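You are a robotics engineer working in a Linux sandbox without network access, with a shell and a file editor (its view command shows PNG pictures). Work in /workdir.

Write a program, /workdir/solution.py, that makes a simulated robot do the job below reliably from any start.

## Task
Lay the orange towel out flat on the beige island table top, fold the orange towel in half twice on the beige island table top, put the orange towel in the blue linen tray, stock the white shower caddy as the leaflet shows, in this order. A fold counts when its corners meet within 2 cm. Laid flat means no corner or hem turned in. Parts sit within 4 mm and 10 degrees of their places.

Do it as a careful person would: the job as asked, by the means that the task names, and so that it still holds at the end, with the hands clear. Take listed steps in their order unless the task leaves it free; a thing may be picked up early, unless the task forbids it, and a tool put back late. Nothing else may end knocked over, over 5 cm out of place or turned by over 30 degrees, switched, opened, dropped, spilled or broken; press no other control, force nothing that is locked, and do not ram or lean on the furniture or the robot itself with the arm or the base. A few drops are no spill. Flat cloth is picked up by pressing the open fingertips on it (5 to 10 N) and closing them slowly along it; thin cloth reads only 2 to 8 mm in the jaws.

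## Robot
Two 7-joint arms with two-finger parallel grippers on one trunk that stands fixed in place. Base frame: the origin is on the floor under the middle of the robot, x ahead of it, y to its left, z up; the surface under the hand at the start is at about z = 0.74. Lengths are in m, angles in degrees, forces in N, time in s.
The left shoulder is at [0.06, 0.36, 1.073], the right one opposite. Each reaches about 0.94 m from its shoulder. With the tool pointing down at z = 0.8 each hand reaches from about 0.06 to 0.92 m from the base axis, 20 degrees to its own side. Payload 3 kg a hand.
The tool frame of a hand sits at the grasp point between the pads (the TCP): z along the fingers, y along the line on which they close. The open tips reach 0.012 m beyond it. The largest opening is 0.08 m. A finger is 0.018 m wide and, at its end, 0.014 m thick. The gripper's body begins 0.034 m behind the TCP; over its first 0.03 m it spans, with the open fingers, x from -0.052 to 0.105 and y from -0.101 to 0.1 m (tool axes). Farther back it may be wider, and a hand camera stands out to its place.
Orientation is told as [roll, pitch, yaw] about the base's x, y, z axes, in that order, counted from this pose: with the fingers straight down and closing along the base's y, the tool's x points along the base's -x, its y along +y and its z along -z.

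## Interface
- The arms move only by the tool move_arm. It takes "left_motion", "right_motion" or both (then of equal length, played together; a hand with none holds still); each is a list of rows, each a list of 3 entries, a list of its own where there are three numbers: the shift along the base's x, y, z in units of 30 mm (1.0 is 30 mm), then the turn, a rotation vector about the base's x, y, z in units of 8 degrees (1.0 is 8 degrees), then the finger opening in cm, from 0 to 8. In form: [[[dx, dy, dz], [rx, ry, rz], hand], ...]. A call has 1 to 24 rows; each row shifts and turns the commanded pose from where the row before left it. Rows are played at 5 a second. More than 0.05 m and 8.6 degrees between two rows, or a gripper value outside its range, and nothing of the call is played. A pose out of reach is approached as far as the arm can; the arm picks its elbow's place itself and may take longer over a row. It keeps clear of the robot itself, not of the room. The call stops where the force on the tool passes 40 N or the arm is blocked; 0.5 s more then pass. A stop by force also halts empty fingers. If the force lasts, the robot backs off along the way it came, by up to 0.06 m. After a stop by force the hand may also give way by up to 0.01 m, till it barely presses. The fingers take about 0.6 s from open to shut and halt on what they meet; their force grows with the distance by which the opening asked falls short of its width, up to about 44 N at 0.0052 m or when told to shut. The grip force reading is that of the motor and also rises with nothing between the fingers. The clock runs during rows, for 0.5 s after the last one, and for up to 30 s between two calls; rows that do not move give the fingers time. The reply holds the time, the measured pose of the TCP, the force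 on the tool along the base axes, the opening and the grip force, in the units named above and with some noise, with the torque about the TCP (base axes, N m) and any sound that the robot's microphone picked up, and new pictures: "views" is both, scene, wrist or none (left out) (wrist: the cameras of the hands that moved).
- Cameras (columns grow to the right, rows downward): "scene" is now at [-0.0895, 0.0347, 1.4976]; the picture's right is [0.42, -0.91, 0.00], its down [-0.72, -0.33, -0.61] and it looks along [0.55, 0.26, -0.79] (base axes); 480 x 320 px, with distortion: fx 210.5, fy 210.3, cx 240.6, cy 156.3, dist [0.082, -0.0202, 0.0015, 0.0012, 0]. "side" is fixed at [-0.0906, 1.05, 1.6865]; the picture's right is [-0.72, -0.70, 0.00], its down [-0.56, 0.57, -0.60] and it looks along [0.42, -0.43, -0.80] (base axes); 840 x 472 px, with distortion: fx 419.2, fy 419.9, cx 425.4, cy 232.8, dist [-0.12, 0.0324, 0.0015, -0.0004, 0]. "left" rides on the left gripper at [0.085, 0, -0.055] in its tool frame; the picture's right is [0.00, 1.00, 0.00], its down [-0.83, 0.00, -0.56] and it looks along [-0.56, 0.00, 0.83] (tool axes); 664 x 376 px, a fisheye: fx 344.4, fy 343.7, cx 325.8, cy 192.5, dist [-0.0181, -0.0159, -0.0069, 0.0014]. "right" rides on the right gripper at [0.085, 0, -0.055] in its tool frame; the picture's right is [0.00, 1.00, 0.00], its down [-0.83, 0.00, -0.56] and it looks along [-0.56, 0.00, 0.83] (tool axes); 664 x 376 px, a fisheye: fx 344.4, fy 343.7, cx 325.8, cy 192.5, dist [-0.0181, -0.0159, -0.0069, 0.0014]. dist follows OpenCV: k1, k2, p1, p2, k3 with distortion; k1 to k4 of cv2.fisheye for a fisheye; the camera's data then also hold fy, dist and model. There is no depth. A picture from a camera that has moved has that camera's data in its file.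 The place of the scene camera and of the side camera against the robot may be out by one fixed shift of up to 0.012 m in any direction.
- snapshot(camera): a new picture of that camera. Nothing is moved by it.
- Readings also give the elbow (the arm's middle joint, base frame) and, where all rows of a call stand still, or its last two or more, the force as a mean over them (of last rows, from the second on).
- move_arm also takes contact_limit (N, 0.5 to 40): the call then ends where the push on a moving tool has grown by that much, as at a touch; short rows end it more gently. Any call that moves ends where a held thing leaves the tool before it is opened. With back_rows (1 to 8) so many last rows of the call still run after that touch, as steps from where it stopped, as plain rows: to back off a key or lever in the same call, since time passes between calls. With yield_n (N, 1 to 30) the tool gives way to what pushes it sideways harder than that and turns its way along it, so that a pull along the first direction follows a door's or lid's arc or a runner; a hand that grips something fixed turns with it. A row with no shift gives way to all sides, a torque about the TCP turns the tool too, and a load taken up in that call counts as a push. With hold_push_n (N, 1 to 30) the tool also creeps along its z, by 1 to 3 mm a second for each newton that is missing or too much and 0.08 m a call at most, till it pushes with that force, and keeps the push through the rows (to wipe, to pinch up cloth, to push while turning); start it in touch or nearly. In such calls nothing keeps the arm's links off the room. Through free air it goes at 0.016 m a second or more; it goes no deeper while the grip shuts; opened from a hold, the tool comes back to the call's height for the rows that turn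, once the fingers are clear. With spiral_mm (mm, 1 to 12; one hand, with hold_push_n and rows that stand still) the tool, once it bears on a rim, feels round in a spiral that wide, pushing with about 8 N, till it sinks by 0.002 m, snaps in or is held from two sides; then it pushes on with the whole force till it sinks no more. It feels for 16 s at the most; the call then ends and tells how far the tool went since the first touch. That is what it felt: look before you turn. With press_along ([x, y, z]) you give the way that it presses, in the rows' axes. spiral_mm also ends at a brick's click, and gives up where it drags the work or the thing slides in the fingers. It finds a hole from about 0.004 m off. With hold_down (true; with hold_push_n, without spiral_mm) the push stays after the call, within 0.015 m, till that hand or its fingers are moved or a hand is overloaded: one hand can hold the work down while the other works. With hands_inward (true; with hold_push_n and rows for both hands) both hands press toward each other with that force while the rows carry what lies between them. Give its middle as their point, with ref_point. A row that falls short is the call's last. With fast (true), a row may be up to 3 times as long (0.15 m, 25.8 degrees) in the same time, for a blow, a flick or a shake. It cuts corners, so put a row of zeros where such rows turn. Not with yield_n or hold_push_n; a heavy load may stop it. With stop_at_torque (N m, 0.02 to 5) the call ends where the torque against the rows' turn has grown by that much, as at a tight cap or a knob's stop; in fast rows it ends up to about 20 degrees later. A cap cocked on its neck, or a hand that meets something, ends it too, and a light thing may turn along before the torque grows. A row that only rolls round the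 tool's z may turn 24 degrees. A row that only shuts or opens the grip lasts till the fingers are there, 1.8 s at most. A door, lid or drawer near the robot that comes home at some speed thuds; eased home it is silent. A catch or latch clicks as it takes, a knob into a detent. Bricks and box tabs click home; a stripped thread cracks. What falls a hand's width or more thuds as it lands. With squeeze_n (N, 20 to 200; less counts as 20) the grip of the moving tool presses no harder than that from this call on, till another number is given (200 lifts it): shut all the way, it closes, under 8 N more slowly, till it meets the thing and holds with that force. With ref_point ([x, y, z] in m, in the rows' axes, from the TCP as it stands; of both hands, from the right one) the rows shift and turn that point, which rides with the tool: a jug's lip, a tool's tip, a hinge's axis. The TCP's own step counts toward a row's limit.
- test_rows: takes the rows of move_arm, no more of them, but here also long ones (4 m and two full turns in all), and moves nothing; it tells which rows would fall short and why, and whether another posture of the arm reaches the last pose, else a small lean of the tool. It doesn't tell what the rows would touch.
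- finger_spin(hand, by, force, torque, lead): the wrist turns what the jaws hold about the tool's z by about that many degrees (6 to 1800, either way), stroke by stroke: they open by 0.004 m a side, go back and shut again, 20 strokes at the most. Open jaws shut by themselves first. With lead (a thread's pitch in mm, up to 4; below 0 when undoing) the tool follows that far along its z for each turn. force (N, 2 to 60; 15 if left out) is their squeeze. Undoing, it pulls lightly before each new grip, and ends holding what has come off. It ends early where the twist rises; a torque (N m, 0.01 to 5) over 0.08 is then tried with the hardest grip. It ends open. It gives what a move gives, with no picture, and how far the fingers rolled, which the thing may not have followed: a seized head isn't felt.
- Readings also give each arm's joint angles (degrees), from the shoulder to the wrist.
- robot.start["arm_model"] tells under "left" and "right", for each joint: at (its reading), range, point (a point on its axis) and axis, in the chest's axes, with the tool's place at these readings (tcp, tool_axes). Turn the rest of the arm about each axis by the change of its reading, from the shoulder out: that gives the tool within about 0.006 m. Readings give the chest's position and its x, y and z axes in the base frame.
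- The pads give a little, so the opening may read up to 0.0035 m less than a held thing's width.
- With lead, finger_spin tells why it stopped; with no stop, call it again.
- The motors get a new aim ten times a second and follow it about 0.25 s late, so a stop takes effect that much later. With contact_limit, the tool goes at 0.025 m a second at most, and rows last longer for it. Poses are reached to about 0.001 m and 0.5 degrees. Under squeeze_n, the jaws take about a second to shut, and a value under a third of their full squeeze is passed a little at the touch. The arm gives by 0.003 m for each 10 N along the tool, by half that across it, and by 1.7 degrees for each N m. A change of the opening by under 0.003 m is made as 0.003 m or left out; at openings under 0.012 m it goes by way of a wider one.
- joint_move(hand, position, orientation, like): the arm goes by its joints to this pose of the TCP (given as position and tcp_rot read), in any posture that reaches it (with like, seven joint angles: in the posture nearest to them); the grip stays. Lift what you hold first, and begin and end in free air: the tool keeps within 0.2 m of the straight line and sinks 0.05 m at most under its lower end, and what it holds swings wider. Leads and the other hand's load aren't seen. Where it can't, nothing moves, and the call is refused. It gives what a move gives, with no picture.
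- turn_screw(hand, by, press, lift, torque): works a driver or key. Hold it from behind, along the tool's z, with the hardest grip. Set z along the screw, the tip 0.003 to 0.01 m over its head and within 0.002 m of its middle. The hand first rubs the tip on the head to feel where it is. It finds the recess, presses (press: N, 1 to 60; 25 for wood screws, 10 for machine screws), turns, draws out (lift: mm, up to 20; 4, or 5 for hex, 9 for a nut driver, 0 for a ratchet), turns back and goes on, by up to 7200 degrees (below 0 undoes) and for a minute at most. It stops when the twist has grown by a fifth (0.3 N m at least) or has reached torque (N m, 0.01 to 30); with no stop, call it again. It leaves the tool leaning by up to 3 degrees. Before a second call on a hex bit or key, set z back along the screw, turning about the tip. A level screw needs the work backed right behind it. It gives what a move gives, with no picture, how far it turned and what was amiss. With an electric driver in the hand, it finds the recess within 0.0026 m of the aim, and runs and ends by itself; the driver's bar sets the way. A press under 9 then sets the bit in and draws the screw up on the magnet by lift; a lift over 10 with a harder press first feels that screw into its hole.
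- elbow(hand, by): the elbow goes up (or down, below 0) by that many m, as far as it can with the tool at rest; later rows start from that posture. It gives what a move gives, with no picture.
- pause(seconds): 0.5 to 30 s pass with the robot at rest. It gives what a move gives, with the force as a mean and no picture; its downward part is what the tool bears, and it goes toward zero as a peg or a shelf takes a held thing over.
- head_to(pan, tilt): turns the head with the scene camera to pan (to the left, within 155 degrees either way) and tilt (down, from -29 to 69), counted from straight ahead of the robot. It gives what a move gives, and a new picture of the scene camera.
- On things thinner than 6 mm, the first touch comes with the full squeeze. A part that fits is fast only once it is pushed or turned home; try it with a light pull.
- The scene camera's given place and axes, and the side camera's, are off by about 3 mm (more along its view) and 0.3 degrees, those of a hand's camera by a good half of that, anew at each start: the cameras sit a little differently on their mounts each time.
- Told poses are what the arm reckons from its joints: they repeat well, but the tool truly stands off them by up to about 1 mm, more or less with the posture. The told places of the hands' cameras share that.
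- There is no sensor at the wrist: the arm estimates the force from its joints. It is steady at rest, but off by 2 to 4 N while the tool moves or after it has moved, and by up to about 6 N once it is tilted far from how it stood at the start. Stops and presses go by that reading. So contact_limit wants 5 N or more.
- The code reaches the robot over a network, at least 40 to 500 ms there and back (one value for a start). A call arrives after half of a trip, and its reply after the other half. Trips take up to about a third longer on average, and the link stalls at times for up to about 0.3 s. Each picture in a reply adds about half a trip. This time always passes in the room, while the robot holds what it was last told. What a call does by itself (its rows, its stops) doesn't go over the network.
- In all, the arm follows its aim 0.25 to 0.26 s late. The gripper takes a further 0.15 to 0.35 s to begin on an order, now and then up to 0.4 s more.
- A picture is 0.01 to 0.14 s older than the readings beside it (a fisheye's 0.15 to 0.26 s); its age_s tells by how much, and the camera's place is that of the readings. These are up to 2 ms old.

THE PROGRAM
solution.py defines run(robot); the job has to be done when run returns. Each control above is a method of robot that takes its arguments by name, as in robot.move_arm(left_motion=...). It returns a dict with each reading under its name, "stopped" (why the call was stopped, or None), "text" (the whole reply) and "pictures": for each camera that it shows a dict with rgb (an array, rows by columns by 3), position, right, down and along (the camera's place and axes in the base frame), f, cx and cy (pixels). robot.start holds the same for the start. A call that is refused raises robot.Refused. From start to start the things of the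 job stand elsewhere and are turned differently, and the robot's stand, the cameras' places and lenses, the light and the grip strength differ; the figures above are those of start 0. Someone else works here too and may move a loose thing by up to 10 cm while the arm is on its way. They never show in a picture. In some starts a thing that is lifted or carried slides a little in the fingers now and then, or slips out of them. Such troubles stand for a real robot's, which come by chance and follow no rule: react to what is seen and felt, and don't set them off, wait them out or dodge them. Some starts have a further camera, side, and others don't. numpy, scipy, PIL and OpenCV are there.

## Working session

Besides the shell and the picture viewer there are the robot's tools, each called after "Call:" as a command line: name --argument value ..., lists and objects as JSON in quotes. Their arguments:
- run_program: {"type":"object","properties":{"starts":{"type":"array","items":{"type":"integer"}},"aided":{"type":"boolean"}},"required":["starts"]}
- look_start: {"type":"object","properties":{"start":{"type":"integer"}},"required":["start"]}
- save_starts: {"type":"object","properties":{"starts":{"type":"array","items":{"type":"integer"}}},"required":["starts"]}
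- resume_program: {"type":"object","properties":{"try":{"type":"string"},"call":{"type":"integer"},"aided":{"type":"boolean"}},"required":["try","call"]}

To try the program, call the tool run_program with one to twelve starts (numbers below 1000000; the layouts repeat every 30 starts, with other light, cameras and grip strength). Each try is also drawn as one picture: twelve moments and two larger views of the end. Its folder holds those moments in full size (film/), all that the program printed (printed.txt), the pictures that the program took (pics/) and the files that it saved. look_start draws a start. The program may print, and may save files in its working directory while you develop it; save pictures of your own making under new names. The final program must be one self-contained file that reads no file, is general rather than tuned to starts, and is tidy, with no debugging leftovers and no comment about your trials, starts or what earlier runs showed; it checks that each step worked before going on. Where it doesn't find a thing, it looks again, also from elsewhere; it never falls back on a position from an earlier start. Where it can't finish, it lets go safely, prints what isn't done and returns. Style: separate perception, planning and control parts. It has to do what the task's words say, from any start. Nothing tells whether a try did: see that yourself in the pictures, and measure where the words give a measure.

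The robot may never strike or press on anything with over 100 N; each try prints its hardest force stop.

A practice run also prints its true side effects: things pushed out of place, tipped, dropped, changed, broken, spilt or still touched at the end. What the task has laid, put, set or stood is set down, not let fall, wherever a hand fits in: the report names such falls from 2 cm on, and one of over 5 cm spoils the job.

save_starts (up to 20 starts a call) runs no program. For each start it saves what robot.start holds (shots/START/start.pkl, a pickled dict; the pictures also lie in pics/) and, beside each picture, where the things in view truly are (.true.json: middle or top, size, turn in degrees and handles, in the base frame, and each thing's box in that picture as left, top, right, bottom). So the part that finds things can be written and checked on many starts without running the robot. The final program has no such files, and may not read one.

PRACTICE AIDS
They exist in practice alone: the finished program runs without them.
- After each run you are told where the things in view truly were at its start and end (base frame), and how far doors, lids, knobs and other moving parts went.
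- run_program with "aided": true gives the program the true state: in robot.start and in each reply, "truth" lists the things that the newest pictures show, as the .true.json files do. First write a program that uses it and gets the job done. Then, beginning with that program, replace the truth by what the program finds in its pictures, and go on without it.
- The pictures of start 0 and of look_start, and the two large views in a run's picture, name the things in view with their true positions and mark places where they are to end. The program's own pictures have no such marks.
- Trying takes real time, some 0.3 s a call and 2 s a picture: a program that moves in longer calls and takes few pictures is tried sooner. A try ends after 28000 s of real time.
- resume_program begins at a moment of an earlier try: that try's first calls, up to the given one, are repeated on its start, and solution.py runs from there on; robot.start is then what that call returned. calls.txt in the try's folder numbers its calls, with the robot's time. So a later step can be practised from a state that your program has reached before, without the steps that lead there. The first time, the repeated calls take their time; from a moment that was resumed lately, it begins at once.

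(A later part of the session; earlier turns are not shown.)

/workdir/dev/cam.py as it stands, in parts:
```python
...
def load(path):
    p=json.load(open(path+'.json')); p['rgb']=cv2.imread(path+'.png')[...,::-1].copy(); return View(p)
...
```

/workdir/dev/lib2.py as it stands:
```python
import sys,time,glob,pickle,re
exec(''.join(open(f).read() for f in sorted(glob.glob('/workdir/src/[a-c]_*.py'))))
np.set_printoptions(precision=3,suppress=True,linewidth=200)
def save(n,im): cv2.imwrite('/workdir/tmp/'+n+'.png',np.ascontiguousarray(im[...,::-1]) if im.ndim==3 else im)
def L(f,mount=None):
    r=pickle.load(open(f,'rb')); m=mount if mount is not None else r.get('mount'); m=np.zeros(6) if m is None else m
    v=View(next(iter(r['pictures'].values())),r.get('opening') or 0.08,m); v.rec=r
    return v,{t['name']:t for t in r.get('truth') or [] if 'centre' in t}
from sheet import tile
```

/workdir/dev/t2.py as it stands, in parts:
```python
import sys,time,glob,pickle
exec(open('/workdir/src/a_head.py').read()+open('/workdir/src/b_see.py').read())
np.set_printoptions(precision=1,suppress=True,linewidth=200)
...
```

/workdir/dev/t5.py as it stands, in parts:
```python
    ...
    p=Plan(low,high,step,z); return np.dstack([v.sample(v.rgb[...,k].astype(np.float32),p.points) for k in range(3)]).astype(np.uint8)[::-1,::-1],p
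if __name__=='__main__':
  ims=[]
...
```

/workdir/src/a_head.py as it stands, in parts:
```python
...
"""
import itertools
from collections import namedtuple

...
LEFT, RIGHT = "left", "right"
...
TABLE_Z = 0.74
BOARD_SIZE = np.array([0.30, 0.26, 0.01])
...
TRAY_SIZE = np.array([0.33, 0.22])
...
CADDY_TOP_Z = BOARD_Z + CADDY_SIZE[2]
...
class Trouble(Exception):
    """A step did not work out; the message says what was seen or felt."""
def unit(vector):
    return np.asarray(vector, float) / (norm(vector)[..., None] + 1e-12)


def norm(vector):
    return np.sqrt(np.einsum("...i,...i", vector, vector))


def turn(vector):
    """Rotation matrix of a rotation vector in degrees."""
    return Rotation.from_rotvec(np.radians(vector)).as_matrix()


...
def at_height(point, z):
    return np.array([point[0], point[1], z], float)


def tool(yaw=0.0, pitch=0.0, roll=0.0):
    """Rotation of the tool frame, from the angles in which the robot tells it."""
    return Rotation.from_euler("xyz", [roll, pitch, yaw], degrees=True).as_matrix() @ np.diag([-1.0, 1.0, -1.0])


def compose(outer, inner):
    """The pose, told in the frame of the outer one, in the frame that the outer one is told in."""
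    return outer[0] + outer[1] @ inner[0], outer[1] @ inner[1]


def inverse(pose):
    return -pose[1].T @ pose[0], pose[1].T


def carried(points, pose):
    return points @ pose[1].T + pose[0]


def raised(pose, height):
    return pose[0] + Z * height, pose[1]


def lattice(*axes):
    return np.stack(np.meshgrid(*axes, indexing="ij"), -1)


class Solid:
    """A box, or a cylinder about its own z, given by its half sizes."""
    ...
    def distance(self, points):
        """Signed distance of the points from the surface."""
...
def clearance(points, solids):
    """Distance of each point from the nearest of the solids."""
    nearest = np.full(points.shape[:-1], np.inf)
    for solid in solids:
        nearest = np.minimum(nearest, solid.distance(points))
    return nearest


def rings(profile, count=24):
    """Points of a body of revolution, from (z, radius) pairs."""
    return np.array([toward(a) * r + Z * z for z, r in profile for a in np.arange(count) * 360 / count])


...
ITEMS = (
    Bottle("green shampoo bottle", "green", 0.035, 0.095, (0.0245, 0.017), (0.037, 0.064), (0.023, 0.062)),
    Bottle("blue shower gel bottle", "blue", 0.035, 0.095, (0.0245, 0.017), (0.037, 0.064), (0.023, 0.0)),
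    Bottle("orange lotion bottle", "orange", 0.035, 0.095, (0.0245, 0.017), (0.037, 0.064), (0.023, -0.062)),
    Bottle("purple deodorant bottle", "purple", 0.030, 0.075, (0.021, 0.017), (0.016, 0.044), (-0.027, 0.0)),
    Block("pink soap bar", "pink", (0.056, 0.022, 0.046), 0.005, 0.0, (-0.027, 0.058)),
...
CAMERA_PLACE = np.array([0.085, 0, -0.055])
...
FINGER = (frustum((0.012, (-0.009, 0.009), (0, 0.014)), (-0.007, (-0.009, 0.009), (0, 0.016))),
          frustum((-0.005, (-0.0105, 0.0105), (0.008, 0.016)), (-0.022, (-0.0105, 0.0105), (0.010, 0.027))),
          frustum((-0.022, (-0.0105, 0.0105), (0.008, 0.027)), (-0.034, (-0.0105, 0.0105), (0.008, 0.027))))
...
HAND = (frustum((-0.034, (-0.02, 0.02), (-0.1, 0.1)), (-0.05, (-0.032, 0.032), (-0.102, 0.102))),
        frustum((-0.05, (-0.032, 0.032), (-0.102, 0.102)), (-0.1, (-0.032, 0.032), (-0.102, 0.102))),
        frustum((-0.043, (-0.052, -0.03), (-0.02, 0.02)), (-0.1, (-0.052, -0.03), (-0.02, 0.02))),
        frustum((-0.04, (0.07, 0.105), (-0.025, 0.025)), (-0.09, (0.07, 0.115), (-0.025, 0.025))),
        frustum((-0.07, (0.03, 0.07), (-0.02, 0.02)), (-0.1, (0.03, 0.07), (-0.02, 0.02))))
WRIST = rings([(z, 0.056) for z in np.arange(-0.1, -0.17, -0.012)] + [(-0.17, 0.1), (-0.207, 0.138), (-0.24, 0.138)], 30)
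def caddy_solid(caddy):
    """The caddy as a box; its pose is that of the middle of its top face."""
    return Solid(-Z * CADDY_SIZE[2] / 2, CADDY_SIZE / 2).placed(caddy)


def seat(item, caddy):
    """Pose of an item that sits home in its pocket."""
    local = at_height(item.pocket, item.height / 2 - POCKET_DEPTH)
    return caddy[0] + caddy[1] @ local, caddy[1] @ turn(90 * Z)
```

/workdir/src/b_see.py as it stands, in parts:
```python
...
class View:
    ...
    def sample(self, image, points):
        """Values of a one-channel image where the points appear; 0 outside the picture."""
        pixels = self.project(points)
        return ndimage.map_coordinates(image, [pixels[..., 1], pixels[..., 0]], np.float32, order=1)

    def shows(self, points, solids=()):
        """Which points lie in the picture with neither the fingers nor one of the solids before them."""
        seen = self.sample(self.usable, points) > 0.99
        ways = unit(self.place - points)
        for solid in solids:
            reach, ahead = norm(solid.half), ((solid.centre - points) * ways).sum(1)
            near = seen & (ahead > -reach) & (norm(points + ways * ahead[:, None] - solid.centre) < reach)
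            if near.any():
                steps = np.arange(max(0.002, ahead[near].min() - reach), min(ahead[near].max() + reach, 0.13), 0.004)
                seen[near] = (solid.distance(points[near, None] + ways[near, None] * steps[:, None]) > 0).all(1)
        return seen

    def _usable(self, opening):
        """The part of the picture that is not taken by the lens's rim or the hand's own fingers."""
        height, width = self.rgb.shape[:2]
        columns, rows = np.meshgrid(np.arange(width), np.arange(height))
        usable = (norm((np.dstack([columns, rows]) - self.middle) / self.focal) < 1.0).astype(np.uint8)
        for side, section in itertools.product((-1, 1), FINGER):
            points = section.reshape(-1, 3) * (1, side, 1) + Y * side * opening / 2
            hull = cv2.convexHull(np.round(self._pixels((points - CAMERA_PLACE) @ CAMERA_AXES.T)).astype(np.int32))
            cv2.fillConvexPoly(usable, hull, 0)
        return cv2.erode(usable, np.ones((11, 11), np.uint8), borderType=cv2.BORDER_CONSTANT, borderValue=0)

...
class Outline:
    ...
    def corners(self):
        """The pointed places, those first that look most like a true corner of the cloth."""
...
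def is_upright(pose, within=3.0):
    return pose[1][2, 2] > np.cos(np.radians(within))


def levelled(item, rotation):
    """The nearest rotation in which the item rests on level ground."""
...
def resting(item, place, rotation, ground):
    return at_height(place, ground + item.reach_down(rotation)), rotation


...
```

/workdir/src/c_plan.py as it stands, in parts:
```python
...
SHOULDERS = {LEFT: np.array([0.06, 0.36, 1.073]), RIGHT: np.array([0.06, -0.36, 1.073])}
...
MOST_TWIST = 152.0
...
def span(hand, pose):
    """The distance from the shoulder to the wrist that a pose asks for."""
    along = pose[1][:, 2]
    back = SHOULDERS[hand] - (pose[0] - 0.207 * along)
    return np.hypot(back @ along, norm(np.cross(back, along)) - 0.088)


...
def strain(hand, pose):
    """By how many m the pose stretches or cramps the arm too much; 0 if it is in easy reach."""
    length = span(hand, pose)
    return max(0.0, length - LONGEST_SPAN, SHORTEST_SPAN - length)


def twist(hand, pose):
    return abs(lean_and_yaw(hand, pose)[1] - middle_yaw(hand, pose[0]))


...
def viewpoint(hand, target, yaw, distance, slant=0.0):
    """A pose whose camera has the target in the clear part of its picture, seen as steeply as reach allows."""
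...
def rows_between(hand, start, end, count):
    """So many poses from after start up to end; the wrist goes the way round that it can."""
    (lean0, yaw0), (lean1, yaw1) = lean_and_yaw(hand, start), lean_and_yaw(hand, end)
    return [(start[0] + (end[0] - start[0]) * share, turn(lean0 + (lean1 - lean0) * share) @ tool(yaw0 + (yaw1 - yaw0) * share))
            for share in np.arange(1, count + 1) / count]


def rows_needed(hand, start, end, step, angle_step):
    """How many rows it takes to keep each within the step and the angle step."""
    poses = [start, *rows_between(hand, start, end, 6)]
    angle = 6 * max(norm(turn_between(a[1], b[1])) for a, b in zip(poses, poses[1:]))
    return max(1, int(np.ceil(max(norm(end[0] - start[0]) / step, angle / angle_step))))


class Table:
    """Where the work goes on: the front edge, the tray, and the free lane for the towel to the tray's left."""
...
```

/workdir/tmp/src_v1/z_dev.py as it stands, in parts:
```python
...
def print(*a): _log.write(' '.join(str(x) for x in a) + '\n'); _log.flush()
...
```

```bash
cd /workdir && cat > src/c_stock.py <<'E'
# ---- Handling the items, which is the left hand's work -------------------------------------------------

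Grasp = namedtuple("Grasp", "pose width cost")  # the pose is the tool's, in the item's frame
Goal = namedtuple("Goal", "pose cost")  # the pose is the item's
Transfer = namedtuple("Transfer", "cost item grasp pick drop goals")
TIGHTEST, ROOMY = 0.0025, 0.012
MOST_LEAN = 66.0
PICK_PLAY, DROP_PLAY = 0.012, 0.006


def surface(corners, spacing):
    """Points on the faces of a part that is given by its eight corners."""
    counts = [int(np.ceil(norm(np.diff(corners, axis=axis)).max() / spacing)) + 1 for axis in range(3)]
    shares = lattice(*(np.linspace(0, 1, count) for count in counts)).reshape(-1, 3)
    shares = shares[(shares % 1 == 0).any(1)]
    return np.column_stack([ndimage.map_coordinates(corners[..., axis], shares.T, order=1) for axis in range(3)])


FINGER_POINTS = np.vstack([surface(part, 0.005) for part in FINGER])
BODY_POINTS = np.vstack([WRIST, *(surface(part, 0.009) for part in HAND)])
PAD_POINTS = lattice(np.linspace(-0.008, 0.008, 7), [0.0], np.linspace(-0.006, 0.011, 7)).reshape(-1, 3)


def hand_points(opening):
    return np.vstack([BODY_POINTS, *((FINGER_POINTS + Y * opening / 2) * (1, side, 1) for side in (-1, 1))])


def room(points, solids):
    """The least distance, up to ROOMY, that the points keep from the solids on their way straight down."""
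    least, low, high = ROOMY, points.min(0), points.max(0)
    for solid in solids:
        extent = np.abs(solid.rotation) @ solid.half
        x0, y0, _ = solid.centre - extent - least
        x1, y1, z1 = solid.centre + extent + least
        if least < TIGHTEST or low[0] > x1 or high[0] < x0 or low[1] > y1 or high[1] < y0 or low[2] > z1:
            continue
        near = points[points[:, 2] < z1]
        near = near[(near[:, 0] > x0) & (near[:, 0] < x1) & (near[:, 1] > y0) & (near[:, 1] < y1)]
        for level in solid.centre[2] + extent[2] * np.array((0.0,) if solid.rotation[2, 2] > 0.999 else (0.0, 0.7)):
            near[:, 2] = np.maximum(near[:, 2], level)
            least = solid.distance(near).min(initial=least)
    return least


def effort(pose):
    """What a pose of the left hand costs; infinite where the hand leans too much or cannot get there."""
    lean = np.degrees(np.arccos(min(1.0, -pose[1][2, 2])))
    if lean > MOST_LEAN or abs(pose[1][2, 1]) > 0.33 or strain(LEFT, pose):
        return np.inf
    wound = twist(LEFT, pose)
    return np.inf if wound > MOST_TWIST - lean / 3 else (lean / 35) ** 2 + (wound / 100) ** 2 + 8 * abs(pose[1][2, 1])


@functools.cache
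def grasps(item):
    """The ways of holding an item, but for its symmetries; they cost more the less of the pads bears on it."""
    top = item.height / 2
    if item.round:
        ways = [(item.parts[0], 0, pitch, Z * (top - depth)) for pitch in range(-30, 31, 15) for depth in (0.001, 0.003)]
        ways += [(item.parts[1], 0, side * pitch, Z * (top - depth))
                 for side in (-1, 1) for pitch in (45, 52, 60, 90) for depth in (0.031, 0.036, 0.042)]
    else:
        top -= item.bristles
        depths = (-0.003, -0.001, 0.002, 0.006, 0.012, 0.02)
        ways = [(item.parts[-1], 0, pitch, X * shift + Z * (top - depth))
                for pitch in range(-90, 91, 15) for shift in np.arange(-3, 4) * 0.008 for depth in depths]
        ways += [(item.parts[-1], 90, side * pitch, Y * side * shift + Z * (top - depth))
                 for side in (-1, 1) for pitch in (0, 30, 45, 52, 58, 64, 90) for shift in (0, 0.003, 0.006) for depth in depths[1:]]
    found = []
    for part, yaw, pitch, place in ways:
        pose, width = (place, tool(yaw, pitch)), 2 * part.half[0 if yaw else 1]
        bearing = np.mean(part.distance(carried(PAD_POINTS, pose)) < 0)
        if bearing > 0.4 and clearance(carried(hand_points(width + 0.003), pose), item.parts).min() > 0.001:
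            found.append(Grasp(pose, width, 12 * (1 - bearing) ** 2 + (norm(place[:2]) / 0.02) ** 2))
    return found


def best_pose(item, grasp, goals, play, solids, bound=np.inf, present=None):
    """The cheapest pose of the hand that has the item at one of the goals, with its cost; (inf, None) if none is."""
    options = []
    for goal, symmetry in itertools.product(goals, item.symmetries):
        pose = compose((goal.pose[0], goal.pose[1] @ symmetry), grasp.pose)
        if goal.cost < bound:
            change = 0 if present is None else np.sqrt(abs(3 - np.sum(present * pose[1])))
            options.append((goal.cost + effort(pose) + change, pose))
    best, points = (np.inf, None), hand_points(grasp.width + play)
    for cost, pose in sorted(options, key=lambda option: option[0]):
        if cost >= min(bound, best[0]):
            break
        gap = room(carried(points, pose), solids)
        cost += ((ROOMY - gap) / 0.004) ** 2
        if gap >= TIGHTEST and cost < best[0]:
            best = cost, pose
    return best


class Stock:
    """What is known of the caddy, its board, the items and the free table round them."""

    def __init__(self, table, caddy, board, spots):
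        self.table, self.caddy, self.board, self.spots = table, caddy, board, spots
        self.loose, self.seated = {}, []

    def poses(self):
        return self.loose | {item: seat(item, self.caddy) for item in self.seated}

    def things(self, but=None):
        return [caddy_solid(self.caddy)] + [solid for item, pose in self.poses().items() if item is not but
                                            for solid in item.solids(pose)]

    def obstacles(self, but=None):
        """The things, the table, the board, the tray, and the room behind the caddy where the leaflet stands."""
        table, tray = self.table, self.table.tray
        return [Solid(table.spot(1, 0, TABLE_Z - 0.1), (1, 2, 0.1)), self.board, *self.things(but),
                Solid(at_height(tray.middle, TABLE_Z), (*TRAY_SIZE / 2, 0.04), tray.rotation),
                Solid((self.caddy[0][0] + 0.7, table.lane, TABLE_Z), (0.5, 2, 0.22))]

    def seats(self, item):
        """The item in its pocket, or so little above its seat that the pocket guides it there."""
        return [Goal(raised(seat(item, self.caddy), height), height / 0.003) for height in np.arange(0, 0.015, 0.002)]

    def free_spot(self, item, beyond=-np.inf):
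        """The roomiest place on the bare table, to the left of a line, that is in easy reach."""
        places, radii = self.spots
        radii = np.minimum(radii, clearance(places, [self.board, *self.things(item)]))
        usable = np.nonzero((radii > 0.05) & (places[:, 1] > max(beyond, self.table.lane - 0.05)))[0]
        scores = [min(radii[index], 0.13) - 0.4 * abs(span(LEFT, (places[index], tool())) - 0.42) for index in usable]
        if not scores:
            raise Trouble("there is no free place on the table")
        return places[usable[np.argmax(scores)]]

    def places(self, item, upright, beyond=-np.inf):
        """The item on the bare table, upright or as it rests now; a block may be let go tilted a little."""
        rotation, spot = np.eye(3) if upright else levelled(item, self.loose[item][1]), self.free_spot(item, beyond)
        yaws = [0] if item.round and upright else range(0, 180 if upright else 360, 30)
        tilts = (0, -8, 8) if upright and not item.round else (0,)
        goals = []
        for yaw, tilt in itertools.product(yaws, tilts):
            turned = turn(yaw * Z) @ turn(tilt * X) @ rotation
            lying_away = turned[:, 2] @ unit((spot - SHOULDERS[LEFT]) * (1, 1, 0))
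            goals.append(Goal(resting(item, spot, turned, TABLE_Z), 1 + lying_away + abs(tilt) / 4))
        return goals

    def transfers(self, item, goals, bound=np.inf):
        """The cheapest ways of taking the item to one of the goals, the best first."""
        around, start, found = self.obstacles(item), [Goal(self.loose[item], 0.0)], []
        for grasp in sorted(grasps(item), key=lambda each: each.cost):
            pick_cost, pick = best_pose(item, grasp, start, PICK_PLAY, around, bound - grasp.cost)
            if pick is not None:
                drop_cost, drop = best_pose(item, grasp, goals, DROP_PLAY, around, bound - grasp.cost - pick_cost, pick[1])
                if drop is not None:
                    found.append(Transfer(grasp.cost + pick_cost + drop_cost, item, grasp, pick, drop, goals))
                    bound = min(bound, found[-1].cost + 2)
        return sorted(found, key=lambda transfer: transfer.cost)

    def steps_to_seat(self, item):
        """Transfers that bring the item nearer to its pocket: straight there, upright, into the open, or a neighbour away."""
        pose = self.loose[item]
        standing = is_upright(pose, 25)
        yield from self.transfers(item, self.seats(item), np.inf if standing else 14)[:4]
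        if not standing:
            yield from self.transfers(item, self.places(item, upright=True))[:4]
        if norm((self.free_spot(item) - pose[0])[:2]) > 0.03:
            yield from self.transfers(item, self.places(item, upright=False))[:4]
        for other in sorted(self.loose, key=lambda each: norm(self.loose[each][0] - pose[0]))[1:]:
            if norm(self.loose[other][0] - pose[0]) < 0.16:
                yield from self.transfers(other, self.places(other, upright=False))[:4]

    def in_lane(self):
        return [item for item, pose in self.loose.items() if carried(item.skin, pose)[:, 1].min() < self.table.lane + 0.225]

    def way_over(self, start, end, points, but=None):
        """Poses above the start and the end, at the least height at which the points pass everything."""
        solids, lowest = self.obstacles(but), max(start[0][2], end[0][2])
        for z in np.arange(lowest, lowest + 0.25, 0.01):
            ends = [(at_height(pose[0], z), pose[1]) for pose in (start, end)]
            path = rows_between(LEFT, *ends, rows_needed(LEFT, *ends, 0.015, 8))
            if all(room(carried(points, raised(pose, -0.01)), solids) >= ROOMY for pose in path):
                break
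        return ends

    def lookout(self, item, pose, yaws, slant=35):
        """The pose from which the camera sees most of the item from close by."""
        def score(option):
            sights = carried(item.spots, pose), carried(CAMERA_PLACE, option)
            return in_sight(*sights, self.things(item)).mean() - 0.1 * min(effort(option), 99)

        options = (viewpoint(LEFT, pose[0], yaw, 0.19, slant) for yaw in yaws)
        return max((raised(option, max(0.0, 0.89 - option[0][2])) for option in options), key=score)


E
git mv 2>/dev/null; python - <<'E'
def sub(f,a,b,n=1):
    s=open(f).read(); assert s.count(a)>=1,(f,a); open(f,'w').write(s.replace(a,b) if n==0 else s.replace(a,b,n))
A='src/a_head.py'; B='src/b_see.py'
sub(A,"import itertools\n","import functools\nimport itertools\n")
s=open(B).read(); i=s.index("        seen = self.sample(self.usable, points) > 0.99\n        ways"); j=s.index("    def _usable")
s=s[:i]+"        return (self.sample(self.usable, points) > 0.99) & in_sight(points, self.place, solids)\n\n"+s[j:]
open(B,'w').write(s)
sub(A,"def rings(",'''def in_sight(points, eye, solids):
    """Which points have none of the solids between them and the eye."""
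    seen, ways, lengths = np.ones(len(points), bool), unit(eye - points), norm(eye - points)
    for solid in solids:
        reach, ahead = norm(solid.half), ((solid.centre - points) * ways).sum(1)
        near = seen & (ahead > -reach) & (norm(points + ways * ahead[:, None] - solid.centre) < reach)
        if near.any():
            steps = np.arange(max(0.002, ahead[near].min() - reach), min(ahead[near].max() + reach, lengths.min()), 0.004)
            seen[near] = (solid.distance(points[near, None] + ways[near, None] * steps[:, None]) > 0).all(1)
    return seen


def rings(''')
E
cat > dev/p1.py <<'E'
from lib2 import *
import json,types
def layout(s):
    T={}
    for f in glob.glob(f'/workdir/shots/{s}/pics/*.true.json'):
        j=json.load(open(f)); j=j if isinstance(j,list) else j.get('things',j)
        T.update({t['name']:t for t in j if 'centre' in t})
    off={2:(.05,0),5:(.05,0),17:(.05,0),4:(0,.05),13:(0,.05),8:(.05,-.05),18:(.05,-.05),20:(.05,-.05),24:(.05,-.05),10:(.1,-.05),23:(.1,-.05),21:(.05,-.1)}.get(s,(.15,-.35) if s in(7,22,26,27,29) else (0,0)); o=np.array([*off,0])
    tray=types.SimpleNamespace(middle=o+[0.49,0.015,0.775],rotation=np.eye(3),corners=np.array([o+[0.3,0.125,0]]))
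    table=Table(0.282+o[0],tray); caddy=(o+[0.561,0.7,CADDY_TOP_Z],np.eye(3)); board=Solid(o+[0.475,0.685,0.745],BOARD_SIZE/2)
    P=lattice(np.arange(0.3,0.78,0.02),np.arange(0.14,1.08,0.02),[TABLE_Z]).reshape(-1,3)
    R=np.minimum.reduce([P[:,0]-0.282,1.08-P[:,1],0.77-P[:,0],P[:,1]-0.125,Solid((0.76,0.92,0.74),(0.16,0.11,1)).distance(P)])
    st=Stock(table,caddy,board,(P+o,R))
    for it in ITEMS:
        t=T[it.name]; c=np.array(t['centre']); Rz=turn(t['yaw']*Z)
        if t['tilt']==90: rot=Rz@turn(90*X)
        elif t['tilt']:
            away=unit((c-board.centre-np.clip(c-board.centre,-board.half+0.02,board.half-0.02))*(1,1,0)); ax=Rz[:,0]*np.sign(Rz[:,0]@away); rot=turn(np.cross(Z,ax)*t['tilt'])@Rz
        else: rot=Rz
        st.loose[it]=(c,rot)
    return st
def ang(p): return np.round(Rotation.from_matrix(p[1]@tool()).as_euler('xyz',degrees=True)).astype(int).tolist()
def show(st,tr,dt):
    end=compose(tr.drop,inverse(tr.grasp.pose)); it=tr.item; se=norm(end[0]-seat(it,st.caddy)[0])<0.02
    g=lambda p,pl: room(carried(hand_points(tr.grasp.width+pl),p),st.obstacles(it))*1e3
    txt=f"{it.colour[:3]} c{tr.cost:.1f} g{(tr.grasp.pose[0]*1e3).round().astype(int).tolist()}{tr.grasp.cost:.1f} pick{ang(tr.pick)} r{g(tr.pick,PICK_PLAY):.0f} drop{ang(tr.drop)} r{g(tr.drop,DROP_PLAY):.0f} "+(f"d{(end[0]-seat(it,st.caddy)[0])[2]*1e3:.0f}" if se else f"-> {end[0][:2]} up{end[1][2,2]:.2f}")+f" {dt:.1f}s"
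    was=is_upright(st.loose[it])
    if se: del st.loose[it]; st.seated.append(it)
    else: st.loose[it]=resting(it,end[0],levelled(it,end[1]),TABLE_Z)
    if not(se and was and tr.cost<(6 if it.round else 16)) or len(sys.argv)==2: print('   ',txt.replace(', ',','))
if __name__=='__main__':
  print([len(grasps(i)) for i in ITEMS])
  for s in map(int,sys.argv[1:]):
    st=layout(s); print(s); T0=time.time()
    for it in st.in_lane():
        t0=time.time(); tr=st.transfers(it,st.places(it,False,st.table.lane+0.3))
        if tr: show(st,tr[0],time.time()-t0)
        else: print('   NO PARK',it.colour)
    for it in ITEMS:
        for k in range(5):
            if it in st.seated: break
            t0=time.time(); tr=next(st.steps_to_seat(it),None)
            if tr is None: print('   STUCK',it.colour); del st.loose[it]; st.seated.append(it); break
            show(st,tr,time.time()-t0)
E
cd dev && time python p1.py 0 && python p1.py 8
```

```text
[28, 28, 28, 28, 598, 538]
0
    gre c1.0 g[0,0,46]1.0 pick[0,0,-15] r12 drop[0,0,-15] r12 d0 0.4s
    blu c7.6 g[0,0,12]0.0 pick[0,0,-89] r5 drop[0,0,-59] r5 -> [0.54 0.26] up0.00 0.3s
   STUCK blue
    ora c1.1 g[0,0,46]1.0 pick[0,0,-7] r12 drop[0,0,-15] r12 d0 0.7s
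    pur c1.1 g[0,0,36]1.0 pick[0,0,6] r12 drop[0,0,0] r12 d0 1.2s
    pin c12.7 g[24,0,21]3.2 pick[0,18,-70] r12 drop[0,30,90] r5 d6 4.4s
    yel c16.6 g[24,0,14]5.1 pick[0,30,76] r12 drop[0,30,-90] r6 d14 3.3s
[28, 28, 28, 28, 598, 538]
8
    gre c1.1 g[0,0,46]1.0 pick[0,0,-26] r12 drop[0,0,-30] r12 d0 0.6s
    blu c7.4 g[0,0,5]0.0 pick[0,0,-90] r5 drop[0,0,-60] r5 -> [0.53 0.23] up0.00 0.3s
   STUCK blue
    ora c1.0 g[0,0,46]1.0 pick[0,0,-15] r12 drop[0,0,-15] r12 d0 0.6s
    pur c1.1 g[0,0,36]1.0 pick[0,0,-20] r12 drop[0,0,-15] r12 d0 1.2s
    pin c11.4 g[0,6,11]0.3 pick[0,-60,-18] r3 drop[0,30,-60] r12 -> [0.53 0.23] up1.00 0.5s
    pin c12.2 g[-24,0,21]3.2 pick[0,-30,-150] r12 drop[0,-30,-90] r5 d6 4.0s
    yel c15.3 g[24,0,14]5.1 pick[0,30,-3] r12 drop[0,30,-90] r6 d14 2.9s<string>:1046: RuntimeWarning: invalid value encountered in arccos

real	0m11.998s
user	0m12.023s
sys	0m0.109s
<string>:1046: RuntimeWarning: invalid value encountered in arccos
```

```bash
cd /workdir && python - <<'E'
def sub(f,a,b,n=1):
    s=open(f).read(); assert s.count(a)>=1,(f,a); open(f,'w').write(s.replace(a,b) if n==0 else s.replace(a,b,n))
C='src/c_stock.py'
sub(C,"np.arccos(min(1.0, -pose[1][2, 2]))","np.arccos(np.clip(-pose[1][2, 2], -1, 1))")
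sub(C,'''(item.parts[1], 0, side * pitch, Z * (top - depth))
                 for side in (-1, 1) for pitch in (45, 52, 60, 90) for depth in (0.031, 0.036, 0.042)]''','''(item.parts[1], 0, side * pitch, X * side * 0.004 + Z * (top - depth))
                 for side in (-1, 1) for pitch in (38, 45, 52, 60, 90) for depth in (0.027, 0.031, 0.036, 0.042)]''')
E
cd dev && cat > p2.py <<'E'
from p1 import *
st=layout(6)
for it in ITEMS[:4]: del st.loose[it]; st.seated.append(it)
for it in ITEMS[4:]:
    rows=[]
    for g in grasps(it):
        c,p=best_pose(it,g,st.seats(it),DROP_PLAY,st.obstacles(it))
        if p is not None: rows.append((c+g.cost,g,p))
    for c,g,p in sorted(rows,key=lambda r:r[0])[:14]:
        end=compose(p,inverse(g.pose)); print(it.colour,f'{c:.1f}',(g.pose[0]*1e3).round(),f'w{g.width*1e3:.0f} bear{np.mean(it.parts[-1].distance(carried(PAD_POINTS,g.pose))<0):.2f}',ang(p),f'r{room(carried(hand_points(g.width+DROP_PLAY),p),st.obstacles(it))*1e3:.1f} d{(end[0]-seat(it,st.caddy)[0])[2]*1e3:.0f}')
    del st.loose[it]; st.seated.append(it)
E
python p2.py; python p1.py 0 1 2
```

```text
pink 9.7 [-24.   0.  21.] w22 bear0.61 [0, -30, -90] r5.1 d6
pink 9.8 [24.  0. 21.] w22 bear0.61 [0, 30, 90] r5.1 d6
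pink 10.1 [-24.   0.  17.] w22 bear0.73 [0, -30, -90] r5.1 d10
pink 10.2 [24.  0. 17.] w22 bear0.73 [0, 30, 90] r5.1 d10
pink 10.4 [-24.   0.  24.] w22 bear0.47 [0, -30, -90] r5.3 d4
pink 10.5 [24.  0. 24.] w22 bear0.47 [0, 30, 90] r5.3 d4
pink 10.6 [-24.   0.  26.] w22 bear0.41 [0, -30, -90] r5.3 d2
pink 10.7 [24.  0. 26.] w22 bear0.41 [0, 30, 90] r5.3 d2
pink 10.7 [-16.   0.  21.] w22 bear0.71 [0, -45, -90] r2.8 d4
pink 10.8 [16.  0. 21.] w22 bear0.71 [0, 45, 90] r2.8 d4
pink 11.0 [-24.   0.  21.] w22 bear0.57 [0, -45, -90] r5.1 d6
pink 11.1 [-24.   0.  17.] w22 bear0.71 [0, -45, -90] r5.1 d10
pink 11.1 [24.  0. 21.] w22 bear0.57 [0, 45, 90] r5.1 d6
pink 11.2 [-16.   0.  17.] w22 bear0.90 [0, -45, -90] r2.8 d8
yellow 13.3 [24.  0. 14.] w20 bear0.45 [0, 30, -90] r5.9 d14
yellow 13.9 [-24.   0.  14.] w20 bear0.45 [0, -30, 90] r5.9 d14
yellow 13.9 [24.  0. 12.] w20 bear0.53 [0, 30, -90] r4.1 d14
yellow 14.2 [16.  0. 12.] w20 bear0.57 [0, 45, -90] r3.5 d14
yellow 14.5 [-24.   0.  12.] w20 bear0.53 [0, -30, 90] r4.1 d14
yellow 14.7 [24.  0. 14.] w20 bear0.41 [0, 45, -90] r6.1 d14
yellow 14.7 [16.  0. 12.] w20 bear0.51 [0, 60, -90] r5.0 d14
yellow 14.8 [-16.   0.  12.] w20 bear0.57 [0, -45, 90] r3.5 d14
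yellow 14.8 [24.  0. 12.] w20 bear0.53 [0, 45, -90] r4.2 d14
yellow 15.2 [16.  0. 14.] w20 bear0.43 [0, 45, -90] r3.5 d12
yellow 15.3 [-24.   0.  14.] w20 bear0.41 [0, -45, 90] r6.1 d14
yellow 15.4 [16.  0. 14.] w20 bear0.41 [0, 60, -90] r5.0 d12
yellow 15.4 [-24.   0.  12.] w20 bear0.53 [0, -45, 90] r4.2 d14
yellow 15.8 [-16.   0.  14.] w20 bear0.43 [0, -45, 90] r3.5 d12
[44, 44, 44, 44, 598, 538]
0
    blu c10.3 g[-4,0,20]0.0 pick[0,38,91] r6 drop[0,-52,0] r6 d0 0.6s
    pin c12.7 g[24,0,21]3.2 pick[0,18,-70] r12 drop[0,30,90] r5 d6 4.4s
    yel c16.6 g[24,0,14]5.1 pick[0,30,76] r12 drop[0,30,-90] r6 d14 2.0s
1
    pur c14.5 g[-4,0,2]0.0 pick[0,45,-90] r4 drop[0,45,0] r4 -> [0.36 0.9 ] up0.00 0.1s
    blu c14.5 g[-4,0,5]0.0 pick[0,38,-92] r7 drop[0,-52,0] r3 d4 0.3s
    pur c11.1 g[-4,0,10]0.0 pick[0,45,0] r4 drop[0,-45,0] r9 d6 1.2s
2
    gre c2.6 g[-4,0,20]0.0 pick[0,0,-93] r9 drop[0,0,-93] r9 -> [0.47 0.94] up0.00 0.4s
    gre c12.7 g[-4,0,20]0.0 pick[0,38,-93] r4 drop[0,-52,-30] r7 d4 0.5s
    pin c11.1 g[24,0,21]3.2 pick[0,14,31] r12 drop[0,30,90] r5 d6 4.3s
```

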